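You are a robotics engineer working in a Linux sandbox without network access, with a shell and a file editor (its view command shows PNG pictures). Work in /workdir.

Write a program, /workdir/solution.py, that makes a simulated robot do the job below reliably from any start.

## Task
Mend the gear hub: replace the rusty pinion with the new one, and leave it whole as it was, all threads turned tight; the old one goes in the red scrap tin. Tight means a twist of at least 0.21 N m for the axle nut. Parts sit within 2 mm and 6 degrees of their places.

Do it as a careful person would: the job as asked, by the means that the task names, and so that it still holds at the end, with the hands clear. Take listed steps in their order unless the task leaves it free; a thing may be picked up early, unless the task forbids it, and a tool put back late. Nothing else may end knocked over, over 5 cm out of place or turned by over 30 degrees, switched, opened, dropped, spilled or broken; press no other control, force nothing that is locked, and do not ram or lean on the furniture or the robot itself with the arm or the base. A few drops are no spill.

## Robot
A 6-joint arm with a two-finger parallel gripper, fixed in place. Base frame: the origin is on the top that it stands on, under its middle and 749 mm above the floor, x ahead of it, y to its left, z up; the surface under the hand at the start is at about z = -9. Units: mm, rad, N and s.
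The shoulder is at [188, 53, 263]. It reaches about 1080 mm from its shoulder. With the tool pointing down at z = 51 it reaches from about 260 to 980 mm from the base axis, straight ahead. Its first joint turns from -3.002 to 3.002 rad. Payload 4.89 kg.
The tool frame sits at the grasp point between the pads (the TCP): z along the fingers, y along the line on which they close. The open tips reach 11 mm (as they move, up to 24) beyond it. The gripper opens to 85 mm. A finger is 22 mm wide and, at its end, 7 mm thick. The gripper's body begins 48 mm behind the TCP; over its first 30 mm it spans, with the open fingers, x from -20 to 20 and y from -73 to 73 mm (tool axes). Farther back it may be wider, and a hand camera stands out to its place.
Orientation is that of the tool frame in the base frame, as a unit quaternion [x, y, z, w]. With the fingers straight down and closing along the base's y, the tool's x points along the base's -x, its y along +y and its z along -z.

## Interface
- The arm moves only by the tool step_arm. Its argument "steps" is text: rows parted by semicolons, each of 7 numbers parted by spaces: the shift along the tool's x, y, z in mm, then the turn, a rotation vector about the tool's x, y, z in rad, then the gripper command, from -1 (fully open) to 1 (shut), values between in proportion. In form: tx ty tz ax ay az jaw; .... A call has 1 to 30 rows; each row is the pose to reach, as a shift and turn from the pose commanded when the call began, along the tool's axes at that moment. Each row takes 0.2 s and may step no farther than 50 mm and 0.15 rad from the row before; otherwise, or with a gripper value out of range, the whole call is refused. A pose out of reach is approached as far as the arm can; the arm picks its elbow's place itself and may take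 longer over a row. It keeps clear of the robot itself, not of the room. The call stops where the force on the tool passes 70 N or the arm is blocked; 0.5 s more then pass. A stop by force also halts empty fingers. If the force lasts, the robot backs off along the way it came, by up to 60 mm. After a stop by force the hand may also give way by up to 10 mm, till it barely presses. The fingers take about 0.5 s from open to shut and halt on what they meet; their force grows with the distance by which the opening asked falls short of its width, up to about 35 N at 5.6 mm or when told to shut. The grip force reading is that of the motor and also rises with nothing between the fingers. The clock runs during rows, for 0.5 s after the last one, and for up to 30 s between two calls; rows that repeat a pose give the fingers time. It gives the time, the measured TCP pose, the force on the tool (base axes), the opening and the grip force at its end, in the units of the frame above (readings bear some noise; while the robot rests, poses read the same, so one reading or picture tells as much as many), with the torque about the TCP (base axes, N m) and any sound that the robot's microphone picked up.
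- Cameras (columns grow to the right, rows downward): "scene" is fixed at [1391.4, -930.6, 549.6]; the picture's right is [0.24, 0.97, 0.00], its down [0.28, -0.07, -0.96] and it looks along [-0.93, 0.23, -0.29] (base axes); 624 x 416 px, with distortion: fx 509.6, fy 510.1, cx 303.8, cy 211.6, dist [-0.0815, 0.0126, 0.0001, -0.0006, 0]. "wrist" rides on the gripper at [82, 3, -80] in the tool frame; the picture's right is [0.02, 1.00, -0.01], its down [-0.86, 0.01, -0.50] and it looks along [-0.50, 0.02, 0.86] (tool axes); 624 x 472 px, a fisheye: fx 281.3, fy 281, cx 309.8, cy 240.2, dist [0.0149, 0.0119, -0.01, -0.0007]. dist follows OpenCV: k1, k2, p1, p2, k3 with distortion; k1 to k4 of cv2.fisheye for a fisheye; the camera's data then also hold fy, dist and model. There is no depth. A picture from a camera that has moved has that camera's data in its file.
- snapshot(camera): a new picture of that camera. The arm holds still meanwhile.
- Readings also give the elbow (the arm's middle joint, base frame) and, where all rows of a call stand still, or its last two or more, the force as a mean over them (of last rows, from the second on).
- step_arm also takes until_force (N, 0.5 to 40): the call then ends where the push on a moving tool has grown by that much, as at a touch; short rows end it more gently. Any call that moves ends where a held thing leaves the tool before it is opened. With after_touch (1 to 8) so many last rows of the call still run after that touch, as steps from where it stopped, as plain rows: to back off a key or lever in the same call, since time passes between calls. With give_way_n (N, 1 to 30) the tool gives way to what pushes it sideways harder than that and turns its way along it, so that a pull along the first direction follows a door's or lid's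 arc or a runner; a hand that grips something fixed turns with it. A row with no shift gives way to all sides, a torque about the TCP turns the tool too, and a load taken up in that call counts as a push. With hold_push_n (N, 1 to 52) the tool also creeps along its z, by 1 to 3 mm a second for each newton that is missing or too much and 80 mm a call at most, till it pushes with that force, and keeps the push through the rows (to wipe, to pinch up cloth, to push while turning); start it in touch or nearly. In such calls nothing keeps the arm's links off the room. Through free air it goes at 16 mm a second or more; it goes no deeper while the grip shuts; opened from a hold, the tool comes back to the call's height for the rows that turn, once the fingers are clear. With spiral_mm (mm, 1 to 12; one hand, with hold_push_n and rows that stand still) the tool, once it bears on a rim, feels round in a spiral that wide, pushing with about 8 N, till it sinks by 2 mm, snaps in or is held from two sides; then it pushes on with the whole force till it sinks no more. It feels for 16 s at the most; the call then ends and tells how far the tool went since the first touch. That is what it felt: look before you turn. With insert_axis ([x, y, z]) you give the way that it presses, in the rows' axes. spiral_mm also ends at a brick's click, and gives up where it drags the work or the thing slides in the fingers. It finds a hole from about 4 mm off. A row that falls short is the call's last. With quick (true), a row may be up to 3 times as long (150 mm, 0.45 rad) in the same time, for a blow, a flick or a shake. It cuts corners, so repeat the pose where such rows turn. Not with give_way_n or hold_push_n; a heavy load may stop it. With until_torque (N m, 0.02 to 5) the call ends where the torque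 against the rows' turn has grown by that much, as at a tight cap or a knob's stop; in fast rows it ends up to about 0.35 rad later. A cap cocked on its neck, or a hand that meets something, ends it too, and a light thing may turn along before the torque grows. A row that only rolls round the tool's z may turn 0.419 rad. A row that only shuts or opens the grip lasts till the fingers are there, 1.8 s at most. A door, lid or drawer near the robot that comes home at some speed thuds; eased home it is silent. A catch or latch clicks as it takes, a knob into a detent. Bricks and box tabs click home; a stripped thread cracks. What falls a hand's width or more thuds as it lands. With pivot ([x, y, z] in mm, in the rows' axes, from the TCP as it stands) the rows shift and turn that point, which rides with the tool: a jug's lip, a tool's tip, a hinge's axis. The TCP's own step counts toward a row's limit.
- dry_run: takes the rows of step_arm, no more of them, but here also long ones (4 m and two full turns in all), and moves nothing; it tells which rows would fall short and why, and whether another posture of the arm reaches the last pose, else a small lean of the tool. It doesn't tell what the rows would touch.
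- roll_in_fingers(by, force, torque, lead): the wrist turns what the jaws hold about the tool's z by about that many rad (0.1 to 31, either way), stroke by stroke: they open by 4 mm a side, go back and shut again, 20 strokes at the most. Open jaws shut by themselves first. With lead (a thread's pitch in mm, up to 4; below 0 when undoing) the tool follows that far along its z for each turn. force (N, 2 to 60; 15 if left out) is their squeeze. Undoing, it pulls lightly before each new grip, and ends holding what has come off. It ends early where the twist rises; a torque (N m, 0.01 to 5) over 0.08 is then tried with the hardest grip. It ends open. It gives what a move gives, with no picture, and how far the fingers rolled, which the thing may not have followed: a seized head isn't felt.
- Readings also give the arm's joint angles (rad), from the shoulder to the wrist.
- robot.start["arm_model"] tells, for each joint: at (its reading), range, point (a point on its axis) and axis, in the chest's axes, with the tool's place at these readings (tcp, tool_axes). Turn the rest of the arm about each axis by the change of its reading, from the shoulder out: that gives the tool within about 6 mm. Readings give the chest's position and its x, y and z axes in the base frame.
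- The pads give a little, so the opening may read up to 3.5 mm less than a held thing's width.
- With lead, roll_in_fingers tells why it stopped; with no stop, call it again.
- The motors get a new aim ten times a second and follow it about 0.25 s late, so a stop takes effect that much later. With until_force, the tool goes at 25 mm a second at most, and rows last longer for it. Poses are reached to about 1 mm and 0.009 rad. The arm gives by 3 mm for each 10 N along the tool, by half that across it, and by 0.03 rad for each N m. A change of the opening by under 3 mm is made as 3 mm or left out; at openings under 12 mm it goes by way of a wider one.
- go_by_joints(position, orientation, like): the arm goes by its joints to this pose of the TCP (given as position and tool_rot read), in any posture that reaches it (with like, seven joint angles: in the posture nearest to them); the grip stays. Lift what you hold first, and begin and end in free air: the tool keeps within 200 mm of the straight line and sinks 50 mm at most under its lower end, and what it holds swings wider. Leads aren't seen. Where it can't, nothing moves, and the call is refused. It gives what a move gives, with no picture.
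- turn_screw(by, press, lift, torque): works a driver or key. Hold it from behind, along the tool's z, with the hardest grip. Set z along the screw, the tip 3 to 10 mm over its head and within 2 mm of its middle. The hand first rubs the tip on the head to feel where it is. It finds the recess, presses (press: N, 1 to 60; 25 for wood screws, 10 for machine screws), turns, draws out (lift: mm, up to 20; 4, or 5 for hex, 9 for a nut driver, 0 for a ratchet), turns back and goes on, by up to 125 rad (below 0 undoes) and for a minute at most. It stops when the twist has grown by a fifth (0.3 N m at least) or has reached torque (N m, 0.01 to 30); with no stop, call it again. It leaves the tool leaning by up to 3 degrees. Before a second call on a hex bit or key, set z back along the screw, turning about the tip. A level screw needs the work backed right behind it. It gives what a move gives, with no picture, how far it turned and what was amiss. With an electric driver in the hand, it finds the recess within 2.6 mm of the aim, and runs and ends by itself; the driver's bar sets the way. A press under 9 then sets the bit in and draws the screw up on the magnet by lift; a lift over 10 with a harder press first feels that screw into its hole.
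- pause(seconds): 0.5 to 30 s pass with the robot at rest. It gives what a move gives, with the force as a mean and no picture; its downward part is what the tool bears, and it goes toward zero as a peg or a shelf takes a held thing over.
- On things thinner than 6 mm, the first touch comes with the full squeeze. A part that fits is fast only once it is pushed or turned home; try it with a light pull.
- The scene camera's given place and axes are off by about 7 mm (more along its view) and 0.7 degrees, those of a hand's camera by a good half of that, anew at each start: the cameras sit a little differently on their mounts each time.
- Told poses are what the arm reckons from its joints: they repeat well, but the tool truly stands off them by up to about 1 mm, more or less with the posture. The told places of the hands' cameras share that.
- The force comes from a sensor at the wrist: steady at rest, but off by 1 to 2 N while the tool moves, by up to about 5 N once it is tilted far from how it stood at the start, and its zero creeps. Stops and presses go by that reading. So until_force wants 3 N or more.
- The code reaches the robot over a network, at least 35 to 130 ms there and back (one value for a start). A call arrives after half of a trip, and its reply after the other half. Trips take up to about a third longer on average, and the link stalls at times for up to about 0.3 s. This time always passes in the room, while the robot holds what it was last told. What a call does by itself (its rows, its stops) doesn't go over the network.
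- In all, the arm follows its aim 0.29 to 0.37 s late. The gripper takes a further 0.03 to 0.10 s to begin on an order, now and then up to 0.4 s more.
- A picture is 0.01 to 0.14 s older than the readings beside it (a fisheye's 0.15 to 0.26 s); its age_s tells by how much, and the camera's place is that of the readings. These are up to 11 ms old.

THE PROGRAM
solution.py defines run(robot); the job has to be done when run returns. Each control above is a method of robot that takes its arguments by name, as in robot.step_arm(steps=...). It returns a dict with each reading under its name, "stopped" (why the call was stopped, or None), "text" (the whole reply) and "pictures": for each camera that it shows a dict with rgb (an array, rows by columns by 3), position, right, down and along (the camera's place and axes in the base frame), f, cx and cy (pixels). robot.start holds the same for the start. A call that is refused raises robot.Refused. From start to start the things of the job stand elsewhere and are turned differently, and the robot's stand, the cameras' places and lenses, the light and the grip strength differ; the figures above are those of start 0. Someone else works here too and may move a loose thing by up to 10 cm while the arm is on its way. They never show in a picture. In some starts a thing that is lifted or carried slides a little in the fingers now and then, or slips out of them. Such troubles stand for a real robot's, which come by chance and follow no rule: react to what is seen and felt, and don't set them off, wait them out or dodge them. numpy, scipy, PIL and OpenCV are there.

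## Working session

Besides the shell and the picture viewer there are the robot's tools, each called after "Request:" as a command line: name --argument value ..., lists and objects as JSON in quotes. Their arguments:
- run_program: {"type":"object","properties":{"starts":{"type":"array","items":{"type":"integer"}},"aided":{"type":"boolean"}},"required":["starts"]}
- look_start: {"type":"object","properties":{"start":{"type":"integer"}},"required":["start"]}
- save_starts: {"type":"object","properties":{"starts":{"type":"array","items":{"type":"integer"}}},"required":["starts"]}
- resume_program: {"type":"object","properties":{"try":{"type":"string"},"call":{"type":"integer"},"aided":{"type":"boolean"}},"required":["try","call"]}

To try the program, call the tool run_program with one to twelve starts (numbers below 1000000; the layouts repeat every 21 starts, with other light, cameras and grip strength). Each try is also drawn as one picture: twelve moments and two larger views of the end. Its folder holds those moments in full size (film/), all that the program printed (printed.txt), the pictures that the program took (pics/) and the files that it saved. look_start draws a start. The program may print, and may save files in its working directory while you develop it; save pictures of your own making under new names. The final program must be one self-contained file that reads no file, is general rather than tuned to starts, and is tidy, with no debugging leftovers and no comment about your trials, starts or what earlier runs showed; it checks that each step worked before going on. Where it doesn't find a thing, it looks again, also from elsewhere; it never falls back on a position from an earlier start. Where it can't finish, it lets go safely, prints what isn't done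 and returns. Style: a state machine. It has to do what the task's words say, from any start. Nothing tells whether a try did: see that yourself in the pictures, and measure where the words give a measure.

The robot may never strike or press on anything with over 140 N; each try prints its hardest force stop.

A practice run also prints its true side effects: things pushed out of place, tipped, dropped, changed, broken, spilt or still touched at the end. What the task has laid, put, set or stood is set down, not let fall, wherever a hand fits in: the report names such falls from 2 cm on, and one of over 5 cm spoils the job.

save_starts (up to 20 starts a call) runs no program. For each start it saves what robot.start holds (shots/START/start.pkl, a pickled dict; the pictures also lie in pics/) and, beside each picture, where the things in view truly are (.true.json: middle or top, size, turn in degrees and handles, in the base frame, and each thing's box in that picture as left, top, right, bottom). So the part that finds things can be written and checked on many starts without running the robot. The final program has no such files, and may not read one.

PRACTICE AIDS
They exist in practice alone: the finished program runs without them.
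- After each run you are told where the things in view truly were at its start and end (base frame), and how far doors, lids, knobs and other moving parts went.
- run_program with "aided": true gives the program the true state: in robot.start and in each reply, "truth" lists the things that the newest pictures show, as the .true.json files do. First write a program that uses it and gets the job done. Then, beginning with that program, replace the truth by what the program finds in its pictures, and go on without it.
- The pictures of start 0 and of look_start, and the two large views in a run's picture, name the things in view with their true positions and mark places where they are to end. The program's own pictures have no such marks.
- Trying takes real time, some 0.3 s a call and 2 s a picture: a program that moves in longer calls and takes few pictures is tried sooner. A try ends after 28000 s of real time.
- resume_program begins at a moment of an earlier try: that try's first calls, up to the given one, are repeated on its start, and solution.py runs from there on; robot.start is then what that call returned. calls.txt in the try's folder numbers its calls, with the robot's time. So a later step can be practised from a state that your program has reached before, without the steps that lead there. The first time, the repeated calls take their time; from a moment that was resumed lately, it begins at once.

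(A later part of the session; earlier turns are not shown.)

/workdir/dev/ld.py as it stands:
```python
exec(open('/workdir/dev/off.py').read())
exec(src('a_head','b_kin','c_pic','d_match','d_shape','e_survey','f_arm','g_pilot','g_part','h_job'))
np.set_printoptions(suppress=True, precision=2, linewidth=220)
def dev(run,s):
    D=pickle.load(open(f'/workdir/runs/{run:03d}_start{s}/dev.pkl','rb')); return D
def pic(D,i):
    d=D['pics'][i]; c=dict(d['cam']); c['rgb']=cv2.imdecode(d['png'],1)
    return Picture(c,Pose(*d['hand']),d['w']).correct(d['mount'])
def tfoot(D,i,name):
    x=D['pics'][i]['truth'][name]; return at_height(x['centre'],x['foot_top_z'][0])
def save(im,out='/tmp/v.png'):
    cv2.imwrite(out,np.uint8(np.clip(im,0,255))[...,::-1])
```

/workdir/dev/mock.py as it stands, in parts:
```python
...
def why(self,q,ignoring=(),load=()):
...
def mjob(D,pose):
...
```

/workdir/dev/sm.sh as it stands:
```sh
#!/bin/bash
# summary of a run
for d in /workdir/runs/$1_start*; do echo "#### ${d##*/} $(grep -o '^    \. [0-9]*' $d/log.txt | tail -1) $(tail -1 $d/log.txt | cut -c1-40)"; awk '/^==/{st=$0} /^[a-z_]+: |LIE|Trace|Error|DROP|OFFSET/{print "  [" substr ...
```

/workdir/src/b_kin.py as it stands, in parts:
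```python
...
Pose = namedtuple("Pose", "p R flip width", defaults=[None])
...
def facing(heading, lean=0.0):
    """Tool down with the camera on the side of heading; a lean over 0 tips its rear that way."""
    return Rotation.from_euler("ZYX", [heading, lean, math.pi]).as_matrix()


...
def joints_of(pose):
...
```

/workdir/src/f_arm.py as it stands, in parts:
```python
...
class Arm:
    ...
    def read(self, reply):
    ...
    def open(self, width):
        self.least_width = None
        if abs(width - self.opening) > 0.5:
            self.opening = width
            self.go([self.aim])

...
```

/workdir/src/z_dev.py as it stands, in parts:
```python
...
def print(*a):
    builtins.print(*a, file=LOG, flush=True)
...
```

Request:
run_program --starts '[33,37,16,17,18,22,24,32]' --aided true

```text
start 33: the program ran to its end; ended at 1221 s after 664 calls; force stops 0; side effects: none; picture: runs/023_start33/film.png
truly, at the start (base frame, mm): hub holder middle [434.0, 30.0, 62.0], turned -135.0 degrees; new pinion middle [219.0, -216.0, 12.0], turned 14.0 degrees; hub shell middle [434.0, 30.0, 58.0], turned -135.0 degrees; sprocket middle [434.0, 30.0, 99.0], turned -135.0 degrees; axle nut middle [434.0, 30.0, 113.0], turned 26.0 degrees; hub scrap top [537.0, -185.0, 4.0], turned -81.0 degrees; red scrap tin middle [537.0, -185.0, 14.0], turned -81.0 degrees; leaflet middle [729.0, -310.0, 128.0], turned -169.0 degrees; green spares dish middle [228.0, -188.0, 6.0], turned 178.0 degrees
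truly, at the end (base frame, mm): hub holder middle [433.0, 30.0, 62.0], turned -135.0 degrees; hub shell middle [433.0, 30.0, 58.0], turned -134.0 degrees; sprocket middle [434.0, 31.0, 99.0], turned -115.0 degrees; axle nut middle [433.0, 30.0, 111.0], turned -64.0 degrees; rusty pinion middle [536.0, -185.0, 12.0], turned -150.0 degrees; hub scrap top [537.0, -185.0, 4.0], turned -81.0 degrees; red scrap tin middle [537.0, -185.0, 14.0], turned -81.0 degrees; green spares dish middle [228.0, -188.0, 6.0], turned 178.0 degrees
left [] clock 1221.0

start 37: the program ran to its end; ended at 1366 s after 729 calls; force stops 0; side effects: none; picture: runs/023_start37/film.png
truly, at the start (base frame, mm): hub holder middle [255.0, -504.0, 57.0], turned 138.0 degrees; new pinion middle [38.0, -416.0, 8.0], turned 40.0 degrees; hub shell middle [255.0, -504.0, 53.0], turned 138.0 degrees; sprocket middle [255.0, -504.0, 92.0], turned 138.0 degrees; axle nut middle [255.0, -504.0, 104.0], turned 138.0 degrees; hub scrap top [325.0, -654.0, 0.0], turned 124.0 degrees; red scrap tin middle [325.0, -654.0, 11.0], turned 124.0 degrees; green spares dish middle [65.0, -419.0, 2.0], turned 107.0 degrees
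truly, at the end (base frame, mm): hub holder middle [255.0, -504.0, 57.0], turned 138.0 degrees; hub shell middle [255.0, -503.0, 53.0], turned 135.0 degrees; sprocket middle [256.0, -504.0, 92.0], turned 140.0 degrees; axle nut middle [255.0, -504.0, 104.0], turned 174.0 degrees; rusty pinion middle [325.0, -655.0, 8.0], turned 151.0 degrees; hub scrap top [325.0, -654.0, 0.0], turned 124.0 degrees; red scrap tin middle [325.0, -654.0, 11.0], turned 124.0 degrees; green spares dish middle [65.0, -419.0, 2.0], turned 107.0 degrees; leaflet middle [204.0, -861.0, 119.0], turned 125.0 degrees
left [] clock 1365.5

start 16: the program ran to its end; ended at 1398 s after 689 calls; force stops 0; side effects: hub sprocket is still touched; picture: runs/023_start16/film.png
truly, at the start (base frame, mm): hub holder middle [255.0, -504.0, 57.0], turned 138.0 degrees; new pinion middle [38.0, -416.0, 8.0], turned 40.0 degrees; hub shell middle [255.0, -504.0, 53.0], turned 138.0 degrees; sprocket middle [255.0, -504.0, 92.0], turned 138.0 degrees; axle nut middle [255.0, -504.0, 104.0], turned 138.0 degrees; hub scrap top [325.0, -654.0, 0.0], turned 124.0 degrees
truly, at the end (base frame, mm): hub holder middle [255.0, -504.0, 57.0], turned 138.0 degrees; new pinion middle [38.0, -416.0, 8.0], turned 40.0 degrees; hub shell middle [254.0, -504.0, 53.0], turned 138.0 degrees; sprocket carrier middle [255.0, -504.0, 84.0], turned 138.0 degrees; sprocket middle [367.0, -444.0, 63.0], turned -32.0 degrees; axle nut middle [286.0, -354.0, 3.0], turned -79.0 degrees; hub scrap top [325.0, -654.0, 0.0], turned 124.0 degrees; red scrap tin middle [325.0, -654.0, 11.0], turned 124.0 degrees; green spares dish middle [65.0, -419.0, 2.0], turned 107.0 degrees; leaflet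 middle [204.0, -861.0, 119.0], turned 125.0 degrees
left [('sprocket', 'table'), ('carrier', 'table')] clock 1397.7

start 17: the program ran to its end; ended at 393 s after 244 calls; force stops 0; side effects: none; picture: runs/023_start17/film.png
truly, at the start (base frame, mm): hub holder middle [220.0, 402.0, 53.0], turned -118.0 degrees; new pinion middle [254.0, 170.0, 4.0], turned 54.0 degrees; hub shell middle [220.0, 402.0, 49.0], turned -118.0 degrees; sprocket middle [220.0, 402.0, 89.0], turned -118.0 degrees; axle nut middle [220.0, 402.0, 101.0], turned -118.0 degrees; hub scrap top [318.0, 599.0, -4.0], turned -110.0 degrees; reamer middle [790.0, 63.0, 315.0], turned to -0.0 degrees (shut 0.0, open 360.0); citrus press middle [791.0, 69.0, 272.0], turned 170.0 degrees; press arm middle [784.0, 27.0, 523.0], turned to 74.8 degrees (shut 0.0, open 75.0); orange half middle [782.0, 382.0, 174.0], turned -46.0 degrees; orange dish middle [818.0, 376.0, 159.0], turned -10.0 degrees; orange half middle [853.0, 369.0, 174.0], turned 25.0 degrees; green spares dish middle [250.0, 195.0, -2.0], turned -94.0 degrees
truly, at the end (base frame, mm): hub holder middle [220.0, 402.0, 53.0], turned -118.0 degrees; new pinion middle [254.0, 170.0, 4.0], turned 54.0 degrees; gear ring middle [220.0, 402.0, 49.0], turned -118.0 degrees; hub shell middle [12.0, 302.0, 18.0], turned -93.0 degrees; sprocket carrier middle [191.0, 552.0, 5.0], turned -106.0 degrees; sprocket middle [370.0, 356.0, -3.0], turned -119.0 degrees; axle nut middle [115.0, 508.0, -2.0], turned 19.0 degrees; hub scrap top [318.0, 599.0, -4.0], turned -110.0 degrees; green spares dish middle [250.0, 195.0, -2.0], turned -94.0 degrees; red scrap tin middle [318.0, 599.0, 6.0], turned -110.0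 degrees
truly, parts that move: reamer turns from 0 (shut) to 360 (open) degrees: -0 at the start, -0 to -0 on the way, -0 at the end; press arm turns from 0 (shut) to 75 (open) degrees: 74.8 at the start, 74.8 to 74.8 on the way, 74.8 at the end
left [('shell', 'table'), ('gear ring', 'table')] clock 393.2

start 18: the program ran to its end; ended at 3241 s after 1379 calls; force stops 0; side effects: hub shell on the floor; picture: runs/023_start18/film.png
truly, at the start (base frame, mm): hub holder middle [144.0, 466.0, 57.0], turned -93.0 degrees; new pinion middle [202.0, 225.0, 4.0], turned -163.0 degrees; hub shell middle [144.0, 466.0, 53.0], turned -93.0 degrees; sprocket middle [144.0, 466.0, 96.0], turned -93.0 degrees; axle nut middle [144.0, 466.0, 109.0], turned -93.0 degrees; hub scrap top [157.0, 689.0, -5.0], turned -86.0 degrees; reamer middle [755.0, 229.0, 326.0], turned to -0.0 degrees (shut 0.0, open 360.0); citrus press middle [755.0, 235.0, 280.0], turned -178.0 degrees; green spares dish middle [200.0, 238.0, -3.0], turned -92.0 degrees; orange half middle [674.0, 542.0, 173.0], turned -33.0 degrees; orange dish middle [713.0, 543.0, 158.0], turned 2.0 degrees
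truly, at the end (base frame, mm): hub holder middle [144.0, 466.0, 57.0], turned -93.0 degrees; gear ring middle [144.0, 466.0, 52.0], turned -93.0 degrees; sprocket carrier middle [24.0, 571.0, 5.0], turned -64.0 degrees; sprocket middle [-6.0, 376.0, -3.0], turned -64.0 degrees; axle nut middle [293.0, 436.0, -2.0], turned -88.0 degrees; rusty pinion middle [157.0, 691.0, 3.0], turned -90.0 degrees; hub scrap top [157.0, 689.0, -5.0], turned -86.0 degrees; red scrap tin middle [157.0, 689.0, 5.0], turned -86.0 degrees; green spares dish middle [200.0, 238.0, -3.0], turned -92.0 degrees; leaflet middle [403.0, 779.0, 119.0], turned -101.0 degrees
truly, parts that move: reamer turns from 0 (shut) to 360 (open) degrees: -0 at the start, -0 to -0 on the way, -0 at the end
left [('shell', 'hub'), ('carrier', 'hub')] clock 3240.2

start 22: the program ran to its end; ended at 1901 s after 824 calls; force stops 0; side effects: none; picture: runs/023_start22/film.png
truly, at the start (base frame, mm): hub holder middle [322.0, -155.0, 57.0], turned -138.0 degrees; hub shell middle [322.0, -155.0, 53.0], turned -138.0 degrees; sprocket middle [322.0, -155.0, 93.0], turned -138.0 degrees; axle nut middle [322.0, -155.0, 105.0], turned 20.0 degrees; hub scrap top [541.0, -159.0, 1.0], turned -174.0 degrees; red scrap tin middle [541.0, -159.0, 11.0], turned -174.0 degrees
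truly, at the end (base frame, mm): hub holder middle [322.0, -155.0, 57.0], turned -138.0 degrees; pinion middle [316.0, -173.0, 42.0], turned -138.0 degrees; pinion middle [342.0, -150.0, 42.0], turned -138.0 degrees; new pinion middle [98.0, -237.0, 10.0], turned -62.0 degrees; gear ring middle [369.0, 55.0, 16.0], turned -77.0 degrees; hub shell middle [322.0, -394.0, 23.0], turned -135.0 degrees; sprocket carrier middle [261.0, -289.0, 10.0], turned 132.0 degrees; sprocket middle [443.0, -35.0, 2.0], turned -104.0 degrees; axle nut middle [383.0, -289.0, 3.0], turned 157.0 degrees; rusty pinion middle [540.0, -158.0, 9.0], turned -106.0 degrees; hub scrap top [541.0, -159.0, 1.0], turned -174.0 degrees; green spares dish middle [96.0, -242.0, 3.0], turned 165.0 degrees; orange t-shirt middle [-189.0, -319.0, 33.0], its own corners (two of the hem, then the upper outer ends) [[-181.0, -253.0, -1.0], [-169.0, -318.0, -2.0], [-256.0, -341.0, 18.0], [-134.0, -262.0, -2.0]], the middle of its top edge [-223.0, -416.0, -2.0], 15% lying open
left [('new pinion', 'hub'), ('gear ring', 'hub')] clock 1900.5

start 24: the program ran to its end; ended at 1220 s after 646 calls; force stops 0; side effects: none; picture: runs/023_start24/film.png
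truly, at the start (base frame, mm): hub holder middle [371.0, -13.0, 61.0], turned -104.0 degrees; new pinion middle [184.0, -93.0, 9.0], turned 41.0 degrees; hub shell middle [371.0, -13.0, 56.0], turned -104.0 degrees; sprocket middle [371.0, -13.0, 99.0], turned -104.0 degrees; axle nut middle [371.0, -13.0, 112.0], turned -14.0 degrees; hub scrap top [275.0, 211.0, 0.0], turned -92.0 degrees; leaflet middle [702.0, 97.0, 126.0], turned -150.0 degrees; red scrap tin middle [275.0, 211.0, 11.0], turned -92.0 degrees
truly, at the end (base frame, mm): hub holder middle [371.0, -13.0, 61.0], turned -104.0 degrees; pinion middle [377.0, -33.0, 45.0], turned -104.0 degrees; pinion middle [386.0, 2.0, 45.0], turned -104.0 degrees; new pinion middle [300.0, -225.0, 5.0], turned 22.0 degrees; gear ring middle [356.0, 347.0, 17.0], turned -44.0 degrees; hub shell middle [537.0, 316.0, 25.0], turned -45.0 degrees; sprocket carrier middle [432.0, -163.0, 11.0], turned 136.0 degrees; sprocket middle [417.0, 241.0, 3.0], turned -44.0 degrees; axle nut middle [342.0, -164.0, 3.0], turned 70.0 degrees; rusty pinion middle [275.0, 211.0, 9.0], turned -60.0 degrees; hub scrap top [275.0, 211.0, 0.0], turned -92.0 degrees; green spares dish middle [176.0, -107.0, 2.0], turned -122.0 degrees; orange t-shirt middle [-21.0, -364.0, 33.0], its own corners (two of the hem, then the upper outer ends) [[-57.0, -307.0, -2.0], [-6.0, -350.0, -2.0], [-59.0, -423.0, 18.0], [-15.0, -285.0, -2.0]], the middle of its top edge [15.0, -460.0, -2.0], 15% lying open; citrus press middle [508.0, -532.0, 278.0], turned 132.0 degrees; orange half middle [703.0, -267.0, 179.0], turned -77.0 degrees; reamer middle [504.0, -536.0, 322.0], turned to 0.0 degrees (shut 0.0, open 360.0)
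truly, parts that move: reamer turns from 0 (shut) to 360 (open) degrees: 0 at the start, 0 to 0 on the way, 0 at the end
left [('new pinion', 'hub'), ('gear ring', 'hub')] clock 1220.2

start 32: the program ran to its end; ended at 1598 s after 737 calls; force stops 0; side effects: none; picture: runs/023_start32/film.png
truly, at the start (base frame, mm): hub holder middle [349.0, -170.0, 53.0], turned -163.0 degrees; new pinion middle [48.0, -224.0, 4.0], turned -4.0 degrees; hub shell middle [349.0, -170.0, 49.0], turned -163.0 degrees; sprocket middle [349.0, -170.0, 88.0], turned -163.0 degrees; axle nut middle [349.0, -170.0, 100.0], turned -163.0 degrees; hub scrap top [506.0, -91.0, -4.0], turned -173.0 degrees; orange half middle [433.0, -622.0, 173.0], turned -115.0 degrees; orange dish middle [440.0, -658.0, 160.0], turned -80.0 degrees; orange half middle [446.0, -694.0, 173.0], turned -45.0 degrees; reamer middle [134.0, -742.0, 326.0], turned to 0.0 degrees (shut 0.0, open 360.0); citrus press middle [140.0, -741.0, 280.0], turned 100.0 degrees; drinking glass middle [393.0, -829.0, 208.0], turned -80.0 degrees; timer start button middle [529.0, -802.0, 174.0], slid to -0.0 (shut 0.0, open 3.0); press arm middle [96.0, -749.0, 548.0], turned to 74.8 degrees (shut 0.0, open 75.0); kitchen timer middle [510.0, -828.0, 162.0], turned 90.0 degrees; ten second button middle [529.0, -828.0, 174.0], slid to -0.0 (shut 0.0, open 3.0)
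truly, at the end (base frame, mm): hub holder middle [349.0, -170.0, 53.0], turned -163.0 degrees; new pinion middle [48.0, -224.0, 4.0], turned -4.0 degrees; hub shell middle [731.0, 49.0, 18.0], turned 166.0 degrees; sprocket carrier middle [333.0, -381.0, 5.0], turned -104.0 degrees; sprocket middle [392.0, 10.0, -2.0], turned -134.0 degrees; hub scrap top [506.0, -91.0, -4.0], turned -173.0 degrees; red scrap tin middle [506.0, -91.0, 7.0], turned -173.0 degrees; leaflet middle [676.0, -303.0, 119.0], turned -169.0 degrees
truly, parts that move: reamer turns from 0 (shut) to 360 (open) degrees: 0 at the start, 0 to 0 on the way, 0 at the end; timer start button slides from 0 (shut) to 3 (open) mm: -0 at the start, -0 to -0 on the way, -0 at the end; press arm turns from 0 (shut) to 75 (open) degrees: 74.8 at the start, 74.8 to 74.8 on the way, 74.8 at the end; ten second button slides from 0 (shut) to 3 (open) mm: -0 at the start, -0 to -0 on the way, -0 at the end
left [('shell', 'table'), ('gear ring', 'table')] clock 1597.4
```

```bash
cd /workdir/dev && ./sm.sh 023 22
```

```text
#### 023_start16     . 1398 Not done: sprocket to the table; carrier
   [locate sprocket]   seen 0.30 moved [ 0.72 -0.48] phase 4.9 pic 17 [('sprocket
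   [park sprocket] park: the part left the fingers
   [search sprocket]   LIE 0.51 [96. 78.  7.] tilt 180 pic 18 true [95. 77.  9.] 180
   [search sprocket]   LIE 0.54 [96. 77.  7.] tilt 179 pic 22 true [95. 77.  9.] 180
   [grasp sprocket] grasp: the fingers closed to 69 mm, not to 73 mm
   [search sprocket]   LIE 0.54 [96. 78.  7.] tilt 180 pic 26
   [grasp sprocket] grasp: the fingers closed to 70 mm, not to 73 mm
   [search sprocket]   LIE 0.56 [95. 77.  7.] tilt 180 pic 30
   [grasp sprocket] grasp: the fingers closed to 69 mm, not to 73 mm
   [search sprocket]   LIE 0.54 [95. 77.  7.] tilt 180 pic 34
   [search sprocket]   LIE 0.51 [95. 77.  8.] tilt 179 pic 46
   [grasp sprocket] grasp: the fingers closed to 69 mm, not to 73 mm
   [search sprocket]   LIE 0.53 [94. 78.  8.] tilt 180 pic 50 true [94. 78.  9.] 180
   [search sprocket]   LIE 0.53 [94. 78.  8.] tilt 179 pic 62 true [94. 78.  9.] 180
   [grasp sprocket] grasp: the fingers closed to 69 mm, not to 73 mm
   [search sprocket]   LIE 0.50 [94. 79.  8.] tilt 179 pic 66 true [94. 79.  9.] 180
   [search sprocket]   LIE 0.51 [94. 79.  8.] tilt 179 pic 78 true [94. 79.  9.] 180
   [grasp sprocket] grasp: the fingers closed to 69 mm, not to 73 mm
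   [search sprocket]   LIE 0.55 [94. 79.  7.] tilt 180 pic 82
   [search sprocket]   LIE 0.53 [94. 79.  8.] tilt 180 pic 94
   [grasp sprocket] grasp: the fingers closed to 69 mm, not to 73 mm
   [search sprocket]   LIE 0.54 [94. 80.  7.] tilt 180 pic 98 true [93. 79.  9.] 180
#### 023_start17     . 393 Not done: shell to the table; gear ring 
   [park nut] DROP nut [-98.  34. 136.]
   [park nut] park: dropped
   [search nut]   LIE 0.87 [-98.  35.   6.] tilt 180 pic 16 true [-98.  34.   6.] 0
   [park carrier] DROP carrier [-14.  82. 136.]
   [park carrier] park: dropped
   [search carrier]   LIE 0.52 [-14.  83.  30.] tilt 1 pic 25 true [-14.  82.  30.] 0
     15   [park shell] park: a pose is out of reach
#### 023_start18     . 3240 Not done: shell to the hub; carrier to t
   [fit new pinion] DROP new pinion [  37. -106.  131.]
   [fit new pinion] fit: dropped
   [search new pinion]   LIE 0.20 [ 48. -77.  10.] tilt 103 pic 31 true [  -2. -129.   10.] 0
   [search new pinion]   LIE 0.16 [ 47. -76.  11.] tilt 88 pic 35 true [  -2. -129.   10.] 0
   [search new pinion]   LIE -0.07 [  78. -266.   10.] tilt 98 pic 47 true [  -2. -129.   10.] 0
   [search new pinion]   LIE 0.00 [ 201. -102.   22.] tilt 87 pic 51 true [  -2. -129.   10.] 0
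   [search new pinion]   LIE 0.06 [-211.   65.   35.] tilt 92 pic 55 true [  -2. -129.   10.] 0
   [search new pinion]   LIE 0.51 [  -2. -129.   10.] tilt 1 pic 59 true [  -2. -129.   10.] 0
   [fit shell] DROP shell [-46.  15. 147.]
   [fit shell] fit: dropped
   [search shell]   LIE 0.29 [-2. -0. 32.] tilt 173 pic 72
   [search shell]   LIE 0.36 [-3.  3. 31.] tilt 170 pic 76
   [search shell]   LIE 1.02 [-197.   53.   28.] tilt 180 pic 88
   [park shell] down 2.22
   [check_upright shell]   LIE 0.06 [-259.  232.   29.] tilt 166 pic 93 true [-272.  227.   30.] 180
   [check_upright shell] check_upright: the shell isn't in sight
   [search shell]   LIE 0.05 [-261.  233.   28.] tilt 173 pic 97 true [-272.  227.   30.] 180
   [search shell]   LIE 1.07 [-271.  227.   28.] tilt 179 pic 109 true [-272.  227.   30.] 180
   [check_upright shell]   LIE -0.37 [-256.  249.   75.] tilt 90 pic 114 true [-921.  671. -690.] 90
   [check_upright shell] check_upright: the shell isn't in sight
   [search shell]   LIE -0.37 [-255.  251.   70.] tilt 88 pic 118 true [-921.  671. -690.] 90
   [search shell]   LIE 0.15 [  55. -221.   14.] tilt 175 pic 130 true [-921.  671. -690.] 90
#### 023_start22     . 1900 Not done: new pinion to the hub; gear ri
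   [lift sprocket] lift: the part left the fingers
   [park shell] down 6.84
   [check_upright shell]   LIE 0.96 [  -1. -239.   27.] tilt 0 pic 25 true [  -1. -240.   27.] 0
   [park new pinion] DROP new pinion [-234. -104.   73.]
   [park new pinion] park: dropped
   [search new pinion]   LIE 0.68 [-234. -105.   16.] tilt 178 pic 37 true [-233. -104.   13.] 0
   [lift new pinion] lift: the part left the fingers
   [search new pinion]   LIE 0.72 [-222. -101.   24.] tilt 91 pic 43 true [-221. -100.   14.] 90
   [search new pinion]   LIE 0.62 [-220. -102.   14.] tilt 88 pic 47 true [-221. -100.   14.] 90
   [search new pinion]   LIE 0.48 [-224.  -96.   14.] tilt 86 pic 51 true [-225.  -95.   14.] 90
   [search new pinion]   LIE 0.63 [-228.  -90.   20.] tilt 90 pic 55 true [-228.  -90.   14.] 90
   [search new pinion]   LIE 0.77 [-228.  -91.   19.] tilt 90 pic 59 true [-228.  -90.   14.] 90
   [search new pinion]   LIE 0.44 [-223.  -96.   12.] tilt 89 pic 63 true [-228.  -90.   14.] 90
   [search new pinion]   LIE -0.07 [  34. -236.   34.] tilt 79 pic 75 true [-228.  -90.   14.] 90
   [search new pinion]   LIE 0.59 [-226.  -91.   15.] tilt 91 pic 79 true [-228.  -90.   14.] 90
   [search new pinion]   LIE 0.29 [-233.  -77.   15.] tilt 91 pic 83 true [-233.  -77.   14.] 90
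   [search new pinion]   LIE -0.10 [  35. -204.   14.] tilt 104 pic 95 true [-233.  -77.   14.] 90
   [search new pinion]   LIE 0.39 [-232.  -79.   13.] tilt 92 pic 99 true [-233.  -77.   14.] 90
   [search new pinion]   LIE 0.28 [-233.  -76.   15.] tilt 89 pic 103 true [-233.  -76.   14.] 90
   [search new pinion]   LIE -0.04 [  35. -204.   14.] tilt 74 pic 115 true [-233.  -76.   14.] 90
   [search new pinion]   LIE 0.37 [-231.  -77.   12.] tilt 95 pic 119 true [-233.  -76.   14.] 90
   [search new pinion]   LIE 0.27 [-233.  -75.   15.] tilt 89 pic 123 true [-233.  -75.   14.] 90
#### 023_start24     . 1220 Not done: new pinion to the hub; gear ri
   [park new pinion] DROP new pinion [ -90. -134.   95.]
   [park new pinion] park: dropped
   [search new pinion]   LIE -0.18 [ -60. -131.   28.] tilt 93 pic 32 true [ -46. -130.   10.] 90
   [search new pinion]   LIE -0.03 [132. 313.  34.] tilt 85 pic 44 true [ -46. -130.   10.] 90
   [search new pinion]   LIE -0.09 [-158.  -55.    7.] tilt 125 pic 48 true [ -46. -130.   10.] 90
   [search new pinion]   LIE 0.11 [ -48. -130.   10.] tilt 91 pic 52 true [ -46. -130.   10.] 90
   [search new pinion]   LIE -0.13 [-28. 339.  20.] tilt 92 pic 56 true [ -46. -130.   10.] 90
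   [search new pinion]   LIE -0.10 [-18.  41.  38.] tilt 97 pic 60 true [ -46. -130.   10.] 90
   [park new pinion] down 7.27
   [check_upright new pinion]   LIE 0.39 [ -60. -241.    8.] tilt 1 pic 65 true [ -60. -241.    8.] 0
      3   [fit new pinion] fit: it found no way there; nothing moved
   [grasp new pinion] grasp: the fingers closed to 0 mm, not to 21 mm
     10   [fit new pinion] fit: it found no way there; nothing moved
#### 023_start32     . 1597 Not done: shell to the table; gear ring 
   [park shell] DROP shell [-21. -46. 137.]
   [park shell] park: dropped
   [search shell]   LIE 0.34 [ 1. -0. 29.] tilt 175 pic 22 true [  31. -172.   28.] 180
   [search shell]   LIE 0.30 [-2.  2. 29.] tilt 172 pic 26 true [  31. -172.   28.] 180
   [search shell]   LIE 0.96 [  31. -171.   26.] tilt 179 pic 38 true [  31. -172.   28.] 180
   [park shell] down -4.61
   [check_upright shell]   LIE 0.81 [273. 227.  46.] tilt 0 pic 43
   [check_upright shell]   LIE 1.04 [273. 228.  27.] tilt 180 pic 47
   [park shell] down -5.14
   [check_upright shell]   LIE 0.54 [284. 187.  47.] tilt 2 pic 52 true [284. 187.  28.] 180
   [check_upright shell]   LIE 1.04 [285. 187.  27.] tilt 180 pic 56 true [284. 187.  28.] 180
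   [park shell] down -4.74
   [check_upright shell]   LIE 1.13 [371. 182.  27.] tilt 179 pic 61 true [371. 183.  28.] 180
   [check_upright shell]   LIE 0.98 [371. 183.  27.] tilt 180 pic 65 true [371. 183.  28.] 180
   [check_upright shell]   LIE 0.00 [356. 179.  41.] tilt 175 pic 70 true [363. 168.  28.] 180
   [check_upright shell] check_upright: the shell isn't in sight
   [search shell]   LIE 0.08 [360. 169.  49.] tilt 8 pic 74 true [363. 168.  28.] 180
   [search shell]   LIE 1.05 [364. 168.  27.] tilt 180 pic 86 true [363. 168.  28.] 180
   [park shell] down -4.69
   [check_upright shell]   LIE 1.17 [367. 178.  27.] tilt 179 pic 91 true [366. 178.  28.] 180
   [check_upright shell]   LIE 1.03 [367. 178.  27.] tilt 180 pic 95 true [366. 178.  28.] 180
   [check_upright shell]   LIE 1.10 [377. 218.  26.] tilt 179 pic 100
#### 023_start33     . 1221 The hub is mended: new pinion in, nut ti
   [park carrier] DROP carrier [-48. -30. 138.]
   [park carrier] park: dropped
   [search carrier]   LIE -0.08 [-32. -61.  20.] tilt 89 pic 20 true [-134. -180.   17.] 137
   [search carrier]   LIE 0.52 [-133. -180.   16.] tilt 138 pic 32 true [-134. -180.   17.] 137
   [check_upright carrier]   LIE 0.62 [ -43. -182.   14.] tilt 1 pic 37 true [ -43. -182.   13.] 0
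   [park new pinion] DROP new pinion [-175. -284.   83.]
   [park new pinion] park: dropped
   [search new pinion]   LIE 0.13 [-174. -299.   12.] tilt 87 pic 52 true [-170. -297.    9.] 90
   [search new pinion]   LIE 0.01 [218.   0.  32.] tilt 89 pic 64 true [-170. -297.    9.] 90
   [search new pinion]   LIE -0.12 [-243. -244.   10.] tilt 91 pic 68 true [-170. -297.    9.] 90
   [search new pinion]   LIE 0.13 [-169. -298.    9.] tilt 95 pic 72 true [-170. -297.    9.] 90
   [search new pinion]   LIE -0.12 [ -45. -169.   11.] tilt 92 pic 76 true [-170. -297.    9.] 90
   [search new pinion]   LIE -0.07 [-12.  42.  37.] tilt 105 pic 80 true [-170. -297.    9.] 90
   [check_upright new pinion]   LIE 0.42 [ -46. -271.    8.] tilt 1 pic 85 true [ -45. -271.    8.] 0
   [grasp gear ring] grasp: the fingers closed to 0 mm, not to 30 mm
   [fit sprocket] DROP sprocket [ 29.  20. 138.]
   [fit sprocket] fit: dropped
   [search sprocket]   LIE 0.45 [74. 47. 19.] tilt 24 pic 107 true [74. 48. 20.] 24
   [search sprocket]   LIE 0.53 [74. 47. 20.] tilt 23 pic 111 true [74. 48. 20.] 24
   [park sprocket] down 4.27
   [check_upright sprocket]   LIE 0.81 [134. 105.   5.] tilt 0 pic 116 true [134. 106.   6.] 0
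#### 023_start37     . 1366 The hub is mended: new pinion in, nut ti
   [park nut] park: the part left the fingers
   [search nut]   LIE -0.00 [ 41. 154.  15.] tilt 115 pic 16 true [ 41. 148.   6.] 0
   [search nut]   LIE 0.94 [ 41. 148.   6.] tilt 180 pic 28 true [ 41. 148.   6.] 0
   [park carrier] DROP carrier [ 75.  41. 126.]
   [park carrier] park: dropped
   [search carrier]   LIE 0.65 [108.  77.  15.] tilt 177 pic 37 true [107.  77.  16.] 180
   [search carrier]   LIE 0.69 [108.  77.  15.] tilt 179 pic 41 true [107.  77.  16.] 180
   [check_upright carrier]   LIE 0.63 [187.  -2.  16.] tilt 139 pic 46 true [186.  -2.  16.] 137
   [check_upright carrier]   LIE 0.70 [187.  -2.  16.] tilt 139 pic 50 true [186.  -2.  16.] 137
   [check_upright carrier]   LIE 0.59 [186. -18.  13.] tilt 1 pic 55 true [185. -18.  13.] 0
   [park shell] down 4.26
   [check_upright shell]   LIE 0.71 [-31. 210.  26.] tilt 1 pic 61 true [-31. 209.  26.] 0
   [park gear ring] DROP gear ring [  9.  26. 134.]
   [park gear ring] park: dropped
   [search gear ring]   LIE 0.34 [24. 75. 19.] tilt 163 pic 66 true [27. 74. 19.] 178
   [search gear ring]   LIE 0.61 [26. 75. 19.] tilt 177 pic 70 true [27. 74. 19.] 178
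   [check_upright gear ring]   LIE 0.45 [269. -74.  23.] tilt 137 pic 75 true [269. -75.  23.] 139
   [check_upright gear ring]   LIE 0.41 [269. -74.  22.] tilt 137 pic 79 true [269. -75.  23.] 139
   [check_upright gear ring]   LIE 0.60 [ 282. -100.   17.] tilt 1 pic 84 true [ 281. -101.   18.] 0
   [check_upright new pinion]   LIE 0.49 [105. 196.   7.] tilt 1 pic 96 true [104. 196.   8.] 0
   [lift sprocket] lift: the part left the fingers
   [search sprocket]   LIE 0.88 [135.  89.   4.] tilt 0 pic 115 true [135.  89.   5.] 0
```

```bash
cd /workdir/runs; echo 16; tail -32 023_start16/log.txt | cut -c1-200; echo 17; grep -n "== park shell" 023_start17/log.txt | head -2; awk '/== park shell/{c++} c>=1&&c<=2' 023_start17/log.txt | cut -c1-330; echo 24; awk '/== fit new pinion/{c++} c>=1&&c<=1' 023_start24/log.txt | cut -c1-200 | head -30
```

```text
16
    . 1335 n30  p[ 263.6 -489.9  322.7] e[ 0.2 -0.6  0.2] r6 h-29 F[0.0, -0.7, -1.2] T-0.01 w84.8 q6 2.21 
    . 1336 n4  p[ 251.8 -497.6  350.4] e[ 0.3 -0.8  0.4] r5 h-61 F[-0.3, -0.5, -0.8] T0.02 w84.8 q6 2.74 
    . 1338 n6  p[ 251.9 -497.5  400.2] e[-0.1 -0.7  0.4] r4 h-16 F[-0.3, -0.1, -0.5] T-0.01 w84.8 q6 1.96 
    . 1341 n6  p[ 251.7 -498.1  350.4] e[-0.4 -1.1  0.8] r6 h29 F[-0.1, -0.5, -0.3] T0.01 w84.8 q6 1.18 
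    . 1343 n6  p[ 252.  -497.5  400.8] e[ 0.1 -0.7  0.6] r6 h74 F[-1.0, 0.1, -0.7] T-0.02 w84.8 q6 0.39 
    . 1345 n6  p[ 252.2 -497.8  350.8] e[ 0.4 -0.8  0.7] r3 h119 F[0.1, -0.4, -0.3] T0.02 w84.8 q6 -0.40 
    . 1348 n6  p[ 251.8 -497.9  399.5] e[ 0.2 -0.7 -0.1] r8 h164 F[0.1, -0.6, -0.6] T0.0 w84.8 q6 -1.18 
    . 1350 n6  p[ 251.9 -498.4  350.7] e[ 0.  -1.2  0.7] r5 h-151 F[-0.1, -0.4, 0.2] T0.02 w84.8 q6 -1.96 
    . 1352 n6  p[ 251.9 -497.2  400.2] e[ 0.2 -0.6  0.4] r3 h-106 F[-0.2, -0.2, -0.6] T0.0 w84.8 q6 -2.75 
green score 0.52
red score 0.70
    . 1357 n11  p[ 347.6 -430.3  116.7] e[ 0.5 -1.   0.6] r7 h-90 F[-0.7, -0.6, -0.6] T0.02 w84.8 q6 -2.81 
    . 1360 n12  p[ 346.8 -423.7  116.7] e[ 1.  -1.5  0.6] r6 h-180 F[-0.5, -0.2, -0.9] T0.01 w84.8 q6 -1.24 
    . 1364 n12  p[ 353.6 -422.1  116.7] e[ 0.7 -1.2  0.6] r4 h90 F[-0.6, -0.3, -0.7] T0.03 w84.8 q6 0.34 
    . 1368 n12  p[ 355.2 -428.8  116.3] e[ 0.9 -0.8  0.2] r7 h0 F[-0.4, 0.0, -0.8] T0.0 w84.8 q6 1.91 
lies [((0.53), 180), ((0.53), 180), ((0.53), 180), ((0.53), 180), ((0.53), 180), ((0.53), 180)]
  LIE 0.53 [93. 79.  7.] tilt 180 pic 194 true [92. 79.  9.] 180
== grasp sprocket
    . 1381 n19  p[ 393.2 -469.2   58.4] e[ 1.  -1.   1.3] r5 h135 F[-2.1, -3.7, 0.6] T-0.34 w84.8 q6 -0.20 
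    . 1382 n1  p[ 393.2 -469.2   58.3] e[ 1.  -1.   1.2] r5 h135 F[-1.9, -3.8, 0.6] T-0.32 w84.8 q6 -0.20 
    . 1384 n9 until_f=8 p[ 369.  -445.2   30.7] e[ 1.2 -1.4  0.9] r3 h135 F[-1.6, -4.1, 0.8] T-0.32 w84.8 q6 -0.20 
    . 1385 n1  p[ 367.9 -443.3   29.7] e[ 1.3 -0.9  0.8] r6 h135 F[-1.7, -3.6, 0.6] T-0.29 w84.8 q6 -0.20 
    . 1386 n1  p[ 367.9 -443.4   29.6] e[ 1.4 -0.6  0.6] r10 h135 F[-1.7, -3.6, 0.6] T-0.29 w84.8 q6 -0.20 
    . 1390 n12 until_f=5 p[ 354.7 -431.1   14.9] e[ 1.5 -1.5  0.9] r9 h135 F[-1.5, -4.1, 1.4] T-0.3 w84.8 q6 -0.21 
    . 1390 n1  p[ 354.4 -429.8   15.1] e[ 1.4 -0.9  1.1] r4 h135 F[-1.5, -3.7, 0.9] T-0.32 w84.8 q6 -0.20 
    . 1391 n1  p[ 354.1 -430.5   15. ] e[ 1.  -0.9  1.2] r8 h135 F[-1.7, -3.9, 1.1] T-0.31 w84.8 q6 -0.21 
    . 1393 n1  p[ 354.5 -431.5   15.8] e[ 1.4 -1.9  2. ] r4 h135 F[-0.9, -4.0, 3.3] T-0.29 w68.9 q6 -0.21 
grasp: the fingers closed to 69 mm, not to 73 mm
== give_up sprocket
    . 1395 n7 until_f=20 p[ 373.9 -450.4   36.1] e[ 1.3 -1.4  0.6] r4 h135 F[-1.8, -3.2, -0.2] T-0.28 w68.9 q6 -0.20 
    . 1398 n9 until_f=20 p[ 374.3 -450.3   76.3] e[ 1.7 -1.3  0.7] r4 h135 F[-1.6, -3.1, -0.6] T-0.27 w68.9 q6 -0.20 
Not done: sprocket to the table; carrier to the table; shell to the table; gear ring to the table; rusty pinion to the tin; new pinion to the hub; gear ring to the hub; shell to the hub; carrier to th
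17
247:== park shell
253:== park shell
== park shell
    . 367 n11  p[ 16.  304.2 165.4] e[0. 0. 0.] r0 h26 F[0.6, 0.2, -2.0] T0.01 w45.6 q6 -2.33  SHORT out of reach, approached as far as the arm can: row 10 (row 10: the arm would meet the robot's body; short by 21.0 mm and 0.035 rad)
joints allow a turn about the tool's z of: [5.236, -0.698]
chest po
park: a pose is out of reach
== back_off shell
== park shell
    . 368 n3  p[ 15.3 303.9 165.5] e[0. 0. 0.] r0 h25 F[0.6, 0.2, -1.8] T0.03 w45.6 q6 -2.32  SHORT out of reach, approached as far as the arm can: row 1 (row 1: the arm would meet the robot's body; short by 22.0 mm and 0.017 rad)
joints allow a turn about the tool's z of: [5.236, -0.698]
chest posi
park: a pose is out of reach
== back_off shell
24
== fit new pinion
    . 692 n5  p[ 301.7 -223.6  234.8] e[ 0.2  1.3 -0.2] r9 h-157 F[-1.2, -0.9, -0.4] T0.0 w20.4 q6 -1.56 
fit: it found no way there; nothing moved
== back_off new pinion
== park new pinion
    . 693 n4  p[ 372.6 -177.9  153.7] e[ 0.4 -0.  -0.3] r7 h-150 F[-1.0, -1.2, 0.0] T0.01 w20.4 q6 -1.42 
  true in hand [-1.06 -0.2   0.73] tilt 11 yaw 149.0
detail 0.02
    . 695 n4  p[ 293.5 -224.7   93. ] e[ 0.2  0.7 -0.6] r6 h-150 F[0.3, -0.1, -0.1] T0.01 w20.4 q6 -1.87 
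    . 699 n12 until_f=6 p[ 293.  -225.5   37.3] e[-0.3 -0.1 -0.3] r6 h-150 F[-0.5, -0.3, 0.8] T0.02 w20.4 q6 -1.87 
    . 702 n17 until_f=4 p[ 293.3 -225.2   25.3] e[0. 0. 0.] r0 h-150 F[-0.6, -1.0, -0.2] T0.01 w20.4 q6 -1.87 row 12: force was asked; the commanded pose now li
down -0.29
    . 703 n1  p[ 293.3 -225.3   25.2] e[ 0.  -0.1 -0.1] r0 h-150 F[-0.6, -0.8, 0.4] T0.01 w28.3 q6 -1.87 
    . 706 n13 until_f=20 p[ 293.1 -225.    88.2] e[-0.2  0.2 -0. ] r2 h-150 F[-0.6, -1.0, -0.2] T-0.01 w28.3 q6 -1.87 
== locate new pinion
    . 709 n11  p[369.6  54.7 193.4] e[ 0.1  0.3 -0.6] r9 h-90 F[-0.3, -1.1, 0.1] T0.01 w28.3 q6 -1.83 
  seen 0.50 moved [-0.16  0.28] phase 1.3 pic 72 [('hub holder', [0.0, -0.1, -0.4], -104.0, 0)]
seats [-74.45  45.55 165.55] [0.68 0.65 0.17] [25.9 26.2 11.4] [ 0.12 -0.37] [-0.08 -0.3 ] [ 0.46 -0.86] [1.03 1.   1.02]
    . 713 n10  p[ 329.  -162.9   95.4] e[-0.4 -0.2 -0.6] r5 h-120 F[-0.1, -0.9, 0.2] T0.0 w28.3 q6 -2.04 
  seen 0.69 moved [ 0.14 -0.52] phase 9.1 pic 73 [('new pinion', [-0.7, -0.1, -0.4], 149.0, 0)]
== grasp new pinion
    . 716 n5  p[ 282.5 -232.5   91.9] e[ 0.4 -0.5 -0.2] r4 h-151 F[-0.1, -0.7, 0.5] T0.0 w28.3 q6 -1.91 
    . 719 n10 until_f=8 p[ 290.1 -227.6   42.8] e[-0.2 -0.1 -0.2] r4 h-151 F[-0.8, -0.6, 0.4] T0.02 w28.3 q6 -1.88 
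    . 722 n10 until_f=5 p[ 293.2 -226.2   25. ] e[-0.1 -0.4 -0.3] r4 h-151 F[-0.3, 0.2, 0.7] T0.0 w28.3 q6 -1.87 
    . 723 n1  p[ 293.2 -226.3   25.2] e[-0.1 -0.5 -0.1] r4 h-151 F[-0.4, -0.3, 0.2] T-0.01 w20.4 q6 -1.87 
== lift new pinion
    . 726 n15 until_f=20 p[ 289.8 -228.1   95.5] e[ 0.6 -0.  -0.4] r9 h-151 F[-0.6, -0.3, -0.2] T-0.01 w20.4 q6 -1.87 
```

```bash
cd /workdir/runs; awk '/DROP shell/{c=1} c' 023_start32/log.txt | grep -v "^lies" | awk '/== grasp shell/{g++} g>=1&&g<=1' | cut -c1-150 | head -30; echo; awk '/DROP shell/{c=1} c' 023_start32/log.txt | grep  "true in hand\|^[a-z_]*: \|^down" | head -20; echo 18; awk '/DROP shell/{c=1} c' 023_start18/log.txt | grep  "true in hand\|^[a-z_]*: \|^down" | head -8; grep -h "swing" 02*/log.txt 01*/log.txt | cut -c1-100 | head -30
```

```text
== grasp shell
    . 380 n9  p[ 318.4 -397.8   87.1] e[-0.4  0.6  0.6] r8 h15 F[0.0, -1.7, -1.2] T0.28 w85.2 q6 0.82 
    . 381 n1  p[ 318.4 -397.7   86.9] e[-0.4  0.7  0.4] r7 h15 F[0.0, -2.2, -1.2] T0.34 w24.0 q6 0.82 
    . 384 n9 until_f=8 p[ 355.4 -388.    64.9] e[-0.3  0.5  0.3] r7 h15 F[-0.1, -1.4, -1.0] T0.23 w24.0 q6 0.94 
    . 385 n1  p[ 356.2 -389.    64.8] e[0.3 0.  0.5] r6 h15 F[-0.7, -1.9, -0.9] T0.27 w24.0 q6 0.93 
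    . 386 n1  p[ 355.5 -388.1   64.1] e[ 0.1  0.5 -0. ] r5 h15 F[-0.4, -2.2, -1.0] T0.34 w24.0 q6 0.93 
    . 386 n1  p[ 355.5 -388.1   64.2] e[-0.1  0.9 -0.4] r3 h15 F[-0.4, -1.8, -0.6] T0.3 w24.0 q6 0.93 
    . 390 n12 until_f=5 p[ 375.7 -384.    53. ] e[ 0.  -0.4  0.3] r3 h15 F[-0.7, -2.0, -0.4] T0.29 w24.0 q6 0.99 
    . 390 n1  p[ 375.9 -382.3   51.9] e[ 0.1  0.4 -0.5] r8 h15 F[0.1, -1.4, -0.9] T0.26 w24.0 q6 1.00 
    . 391 n1  p[ 375.  -383.    52.9] e[-0.6  0.5 -0.2] r8 h15 F[-0.2, -1.8, -0.7] T0.26 w24.0 q6 1.00 
    . 392 n1  p[ 376.3 -383.4   52.9] e[-0.1  0.3  0. ] r4 h15 F[-0.1, -1.8, -1.2] T0.27 w24.0 q6 1.00 
    . 393 n1  p[ 376.4 -383.3   52.4] e[-0.   0.4 -0.5] r4 h15 F[0.2, -1.6, -1.0] T0.28 w11.2 q6 1.00 
== lift shell
    . 397 n13 until_f=20 p[ 355.6 -389.   111.7] e[0.1 0.3 0.4] r4 h15 F[-0.4, -1.8, -4.0] T0.26 w11.2 q6 0.93 
== park shell
    . 404 n30  p[587.9  21.4 180.1] e[ 1.6 -0.6  1.3] r9 h120 F[0.0, 0.4, -2.4] T0.03 w11.2 q6 0.84 
    . 405 n1  p[587.4  20.9 149.8] e[ 1.1 -1.1  1. ] r9 h120 F[-0.2, 0.4, -1.8] T0.03 w11.2 q6 0.83 
  true in hand [-0.97 -0.39 18.27] tilt 120 yaw -2.0
detail 0.04
    . 408 n9  p[532.5 152.  111.5] e[ 1.9 -0.8  1.5] r6 h150 F[-0.2, 0.0, -2.8] T0.08 w11.2 q6 0.62 
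    . 411 n12 until_f=6 p[532.8 152.3  55.5] e[ 2.2 -0.5  1.5] r6 h150 F[-0.2, 0.5, -2.5] T0.05 w11.2 q6 0.62 
    . 415 n17 until_f=4 p[533.  152.6  37.4] e[0. 0. 0.] r0 h150 F[0.3, 0.6, -0.6] T0.07 w11.2 q6 0.62 row 17: force was asked; the commanded pose now
down -4.61
    . 416 n1  p[533.  152.6  37.3] e[ 0.   0.  -0.1] r0 h150 F[0.0, 0.5, -0.8] T0.02 w24.4 q6 0.62 
    . 418 n7 until_f=20 p[509.2 166.3  58.9] e[ 0.  -0.  -0.2] r0 h150 F[0.4, 0.6, -0.9] T-0.02 w24.4 q6 0.68 
    . 420 n3 until_f=20 p[509.  166.4  73.3] e[-0.2  0.1 -0.1] r0 h150 F[-0.1, 1.0, -1.4] T-0.01 w24.4 q6 0.68 
== check_upright shell
    . 421 n1  p[509.1 166.4  73.4] e[-0.1  0.1  0. ] r0 h150 F[0.0, 1.1, -1.6] T-0.04 w85.2 q6 0.68 
    . 423 n7  p[540.3 100.4 119.6] e[ 0.1 -0.1  0.2] r3 h150 F[0.1, -0.1, -0.3] T0.03 w85.2 q6 0.45 
    . 427 n12  p[547.5 104.8 119.1] e[ 0.2 -0.4 -0.3] r5 h60 F[-1.0, -0.2, 0.2] T0.01 w85.2 q6 2.04 

park: dropped
  true in hand [-0.97 -0.39 18.27] tilt 120 yaw -2.0
down -4.61
  true in hand [-0.59  1.59 18.16] tilt 120 yaw 61.0
down -5.14
  true in hand [ 0.42 -0.09 13.82] tilt 123 yaw 65.0
down -4.74
  true in hand [ 1.3  -1.26 17.27] tilt 125 yaw 64.0
down -1.03
check_upright: the shell isn't in sight
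  true in hand [ 0.43 -1.93 13.78] tilt 123 yaw -55.0
down -4.69
  true in hand [ 1.23 -0.15 19.42] tilt 123 yaw -102.0
down -1.95
grasp: a pose is out of reach
  true in hand [ 0.97 -0.46 10.37] tilt 122 yaw -177.0
down -3.79
  true in hand [ 0.09 -0.59 13.16] tilt 122 yaw 125.0
down -4.82
check_upright: the shell isn't in sight
18
fit: dropped
  true in hand [ 0.82 -1.1  12.47] tilt 126 yaw -119.0
down 2.22
check_upright: the shell isn't in sight
  true in hand [-0.37 -0.23 24.83] tilt 123 yaw 156.0
down -0.61
check_upright: the shell isn't in sight
drag: no clear pose reaches the place
    . 328 n0 swing p[379.9 -82.2 200. ] e[0. 0. 0.] r0 h-128 F[-0.8, 0.3, -1.0] T0.01 w27.5 q6 1.57 
    . 330 n0 swing p[379.5  81.6 200.1] e[0. 0. 0.] r0 h80 F[0.5, 0.4, -0.3] T-0.01 w28.5 q6 -1.57 
    . 683 n0 swing p[349.4 158.  200.3] e[0. 0. 0.] r0 h95 F[0.3, 0.0, -0.1] T-0.01 w46.6 q6 1.57 
    . 319 n0 swing p[ 301.3 -225.3  199.5] e[0. 0. 0.] r0 h-157 F[0.5, -0.3, 0.0] T-0.02 w28.3 q6 1.
    . 345 n0 swing p[389.7   0.3 200.3] e[0. 0. 0.] r0 h-114 F[-0.2, 0.2, -0.6] T-0.02 w29.2 q6 1.57
    . 662 n0 swing p[ 349.6 -158.3  234.9] e[0. 0. 0.] r0 h37 F[0.0, -0.3, -0.5] T0.01 w48.1 q6 1.57
    . 396 n0 swing p[390.    0.1 234.9] e[0. 0. 0.] r0 h66 F[-0.2, 0.4, 0.6] T0.01 w30.8 q6 -1.57 
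    . 407 n0 swing p[390.   -0.4 235.1] e[0. 0. 0.] r0 h66 F[-1.3, 0.6, 1.1] T0.0 w30.8 q6 1.57 
    . 416 n0 swing p[349.2 158.3 199.7] e[0. 0. 0.] r0 h-86 F[0.6, 0.2, 0.0] T-0.01 w27.6 q6 1.58 
    . 642 n0 swing p[186.  379.7 200.3] e[0. 0. 0.] r0 h142 F[-0.3, 0.3, 0.5] T0.0 w85.1 q6 1.57 
    . 407 n0 swing p[ 301.6 -224.5  235.5] e[0. 0. 0.] r0 h-157 F[0.2, -0.2, 0.1] T-0.02 w27.7 q6 1.
    . 728 n0 swing p[ 238.3 -278.2  235.2] e[0. 0. 0.] r0 h9 F[1.0, 0.9, 0.0] T-0.01 w85.1 q6 1.57 
    . 355 n0 swing p[379.8  81.5 199.7] e[0. 0. 0.] r0 h-100 F[0.3, 0.3, 0.7] T-0.01 w28.3 q6 1.57 
    . 455 n0 swing p[ 301.9 -224.9  235.3] e[0. 0. 0.] r0 h-157 F[-0.8, -0.4, -0.2] T-0.01 w85.2 q6 
```

```bash
cd /workdir/dev; cat > t11.py <<'E'
exec(open('mock.py').read())
D=dev(23,17)
J=mjob(D,Pose(np.array([16,304.2,165.4]),facing(math.radians(26)),1))
for x in (30,16,5,-5):
    P=Pose(np.array([x,302,165.4]),facing(math.radians(26)),1); q=joints_of(P)
    print(x,q,why(J.pilot.world,q))
D=dev(23,32)
ims=[cv2.resize(pic(D,i).rgb,None,fx=.6,fy=.6) for i in (42,51)]
D=dev(23,18)
ims+=[cv2.resize(pic(D,i).rgb,None,fx=.6,fy=.6) for i in (92,113)]
D=dev(23,22)
ims+=[cv2.resize(pic(D,i).rgb,None,fx=.6,fy=.6) for i in (47,99)]
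save(np.vstack([np.hstack(ims[:3]),np.hstack(ims[3:])]))
E
python3 t11.py; grep -n "SHORT" ../runs/023_start17/log.txt | head -3 | cut -c1-100; sed -n 240,247p ../runs/023_start17/log.txt | cut -c1-150; grep -n "row 10" ../runs/023_start17/calls.txt | head -3 | cut -c1-600
```

```text
30 [ 1.21 -0.28  2.59  2.31  1.57 -2.38] ('fpole', 0, 35, 35)
16 [ 1.26 -0.27  2.59  2.31  1.57 -2.33] ('fpole', 0, 40, 40)
5 [ 1.3  -0.27  2.58  2.31  1.57 -2.3 ] ('fpole', 0, 45, 45)
-5 [ 1.33 -0.26  2.58  2.32  1.57 -2.26] ('fpole', 0, 50, 50)
248:    . 367 n11  p[ 16.  304.2 165.4] e[0. 0. 0.] r0 h26 F[0.6, 0.2, -2.0] T0.01 w45.6 q6 -2.33  S
254:    . 368 n3  p[ 15.3 303.9 165.5] e[0. 0. 0.] r0 h25 F[0.6, 0.2, -1.8] T0.03 w45.6 q6 -2.32  SH
260:    . 369 n3  p[ 13.5 303.3 164.8] e[0. 0. 0.] r0 h25 F[0.3, -0.1, -1.8] T0.03 w45.6 q6 -2.32  S
    . 352 n1  p[220.7 403.3 103. ] e[ 0.6 -0.4  0.7] r11 h0 F[-0.3, -0.1, 0.5] T0.02 w56.2 q6 -2.26 
    . 355 n10 until_f=5 p[220.6 403.4  85.2] e[ 0.5 -0.3  1. ] r11 h0 F[0.2, 0.5, 0.6] T0.02 w56.2 q6 -2.26 
    . 356 n1  p[220.7 403.3  84. ] e[0.3 0.  0.4] r12 h0 F[0.0, 0.5, 0.7] T0.03 w56.2 q6 -2.27 
    . 358 n1  p[220.7 403.3  84.1] e[0.3 0.  0.5] r11 h-0 F[-0.1, 0.6, 0.3] T0.04 w45.6 q6 -2.27 
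== lift shell
    . 359 n4 until_f=12 p[220.3 403.1  89.1] e[-0.1 -0.2 -0.5] r11 h-0 F[0.3, 0.0, -2.6] T0.01 w45.6 q6 -2.27 
    . 364 n21 until_f=20 p[221.1 403.3 191.1] e[0.7 0.  0.4] r11 h-0 F[0.1, 0.3, -2.2] T0.02 w45.6 q6 -2.27 
== park shell
```

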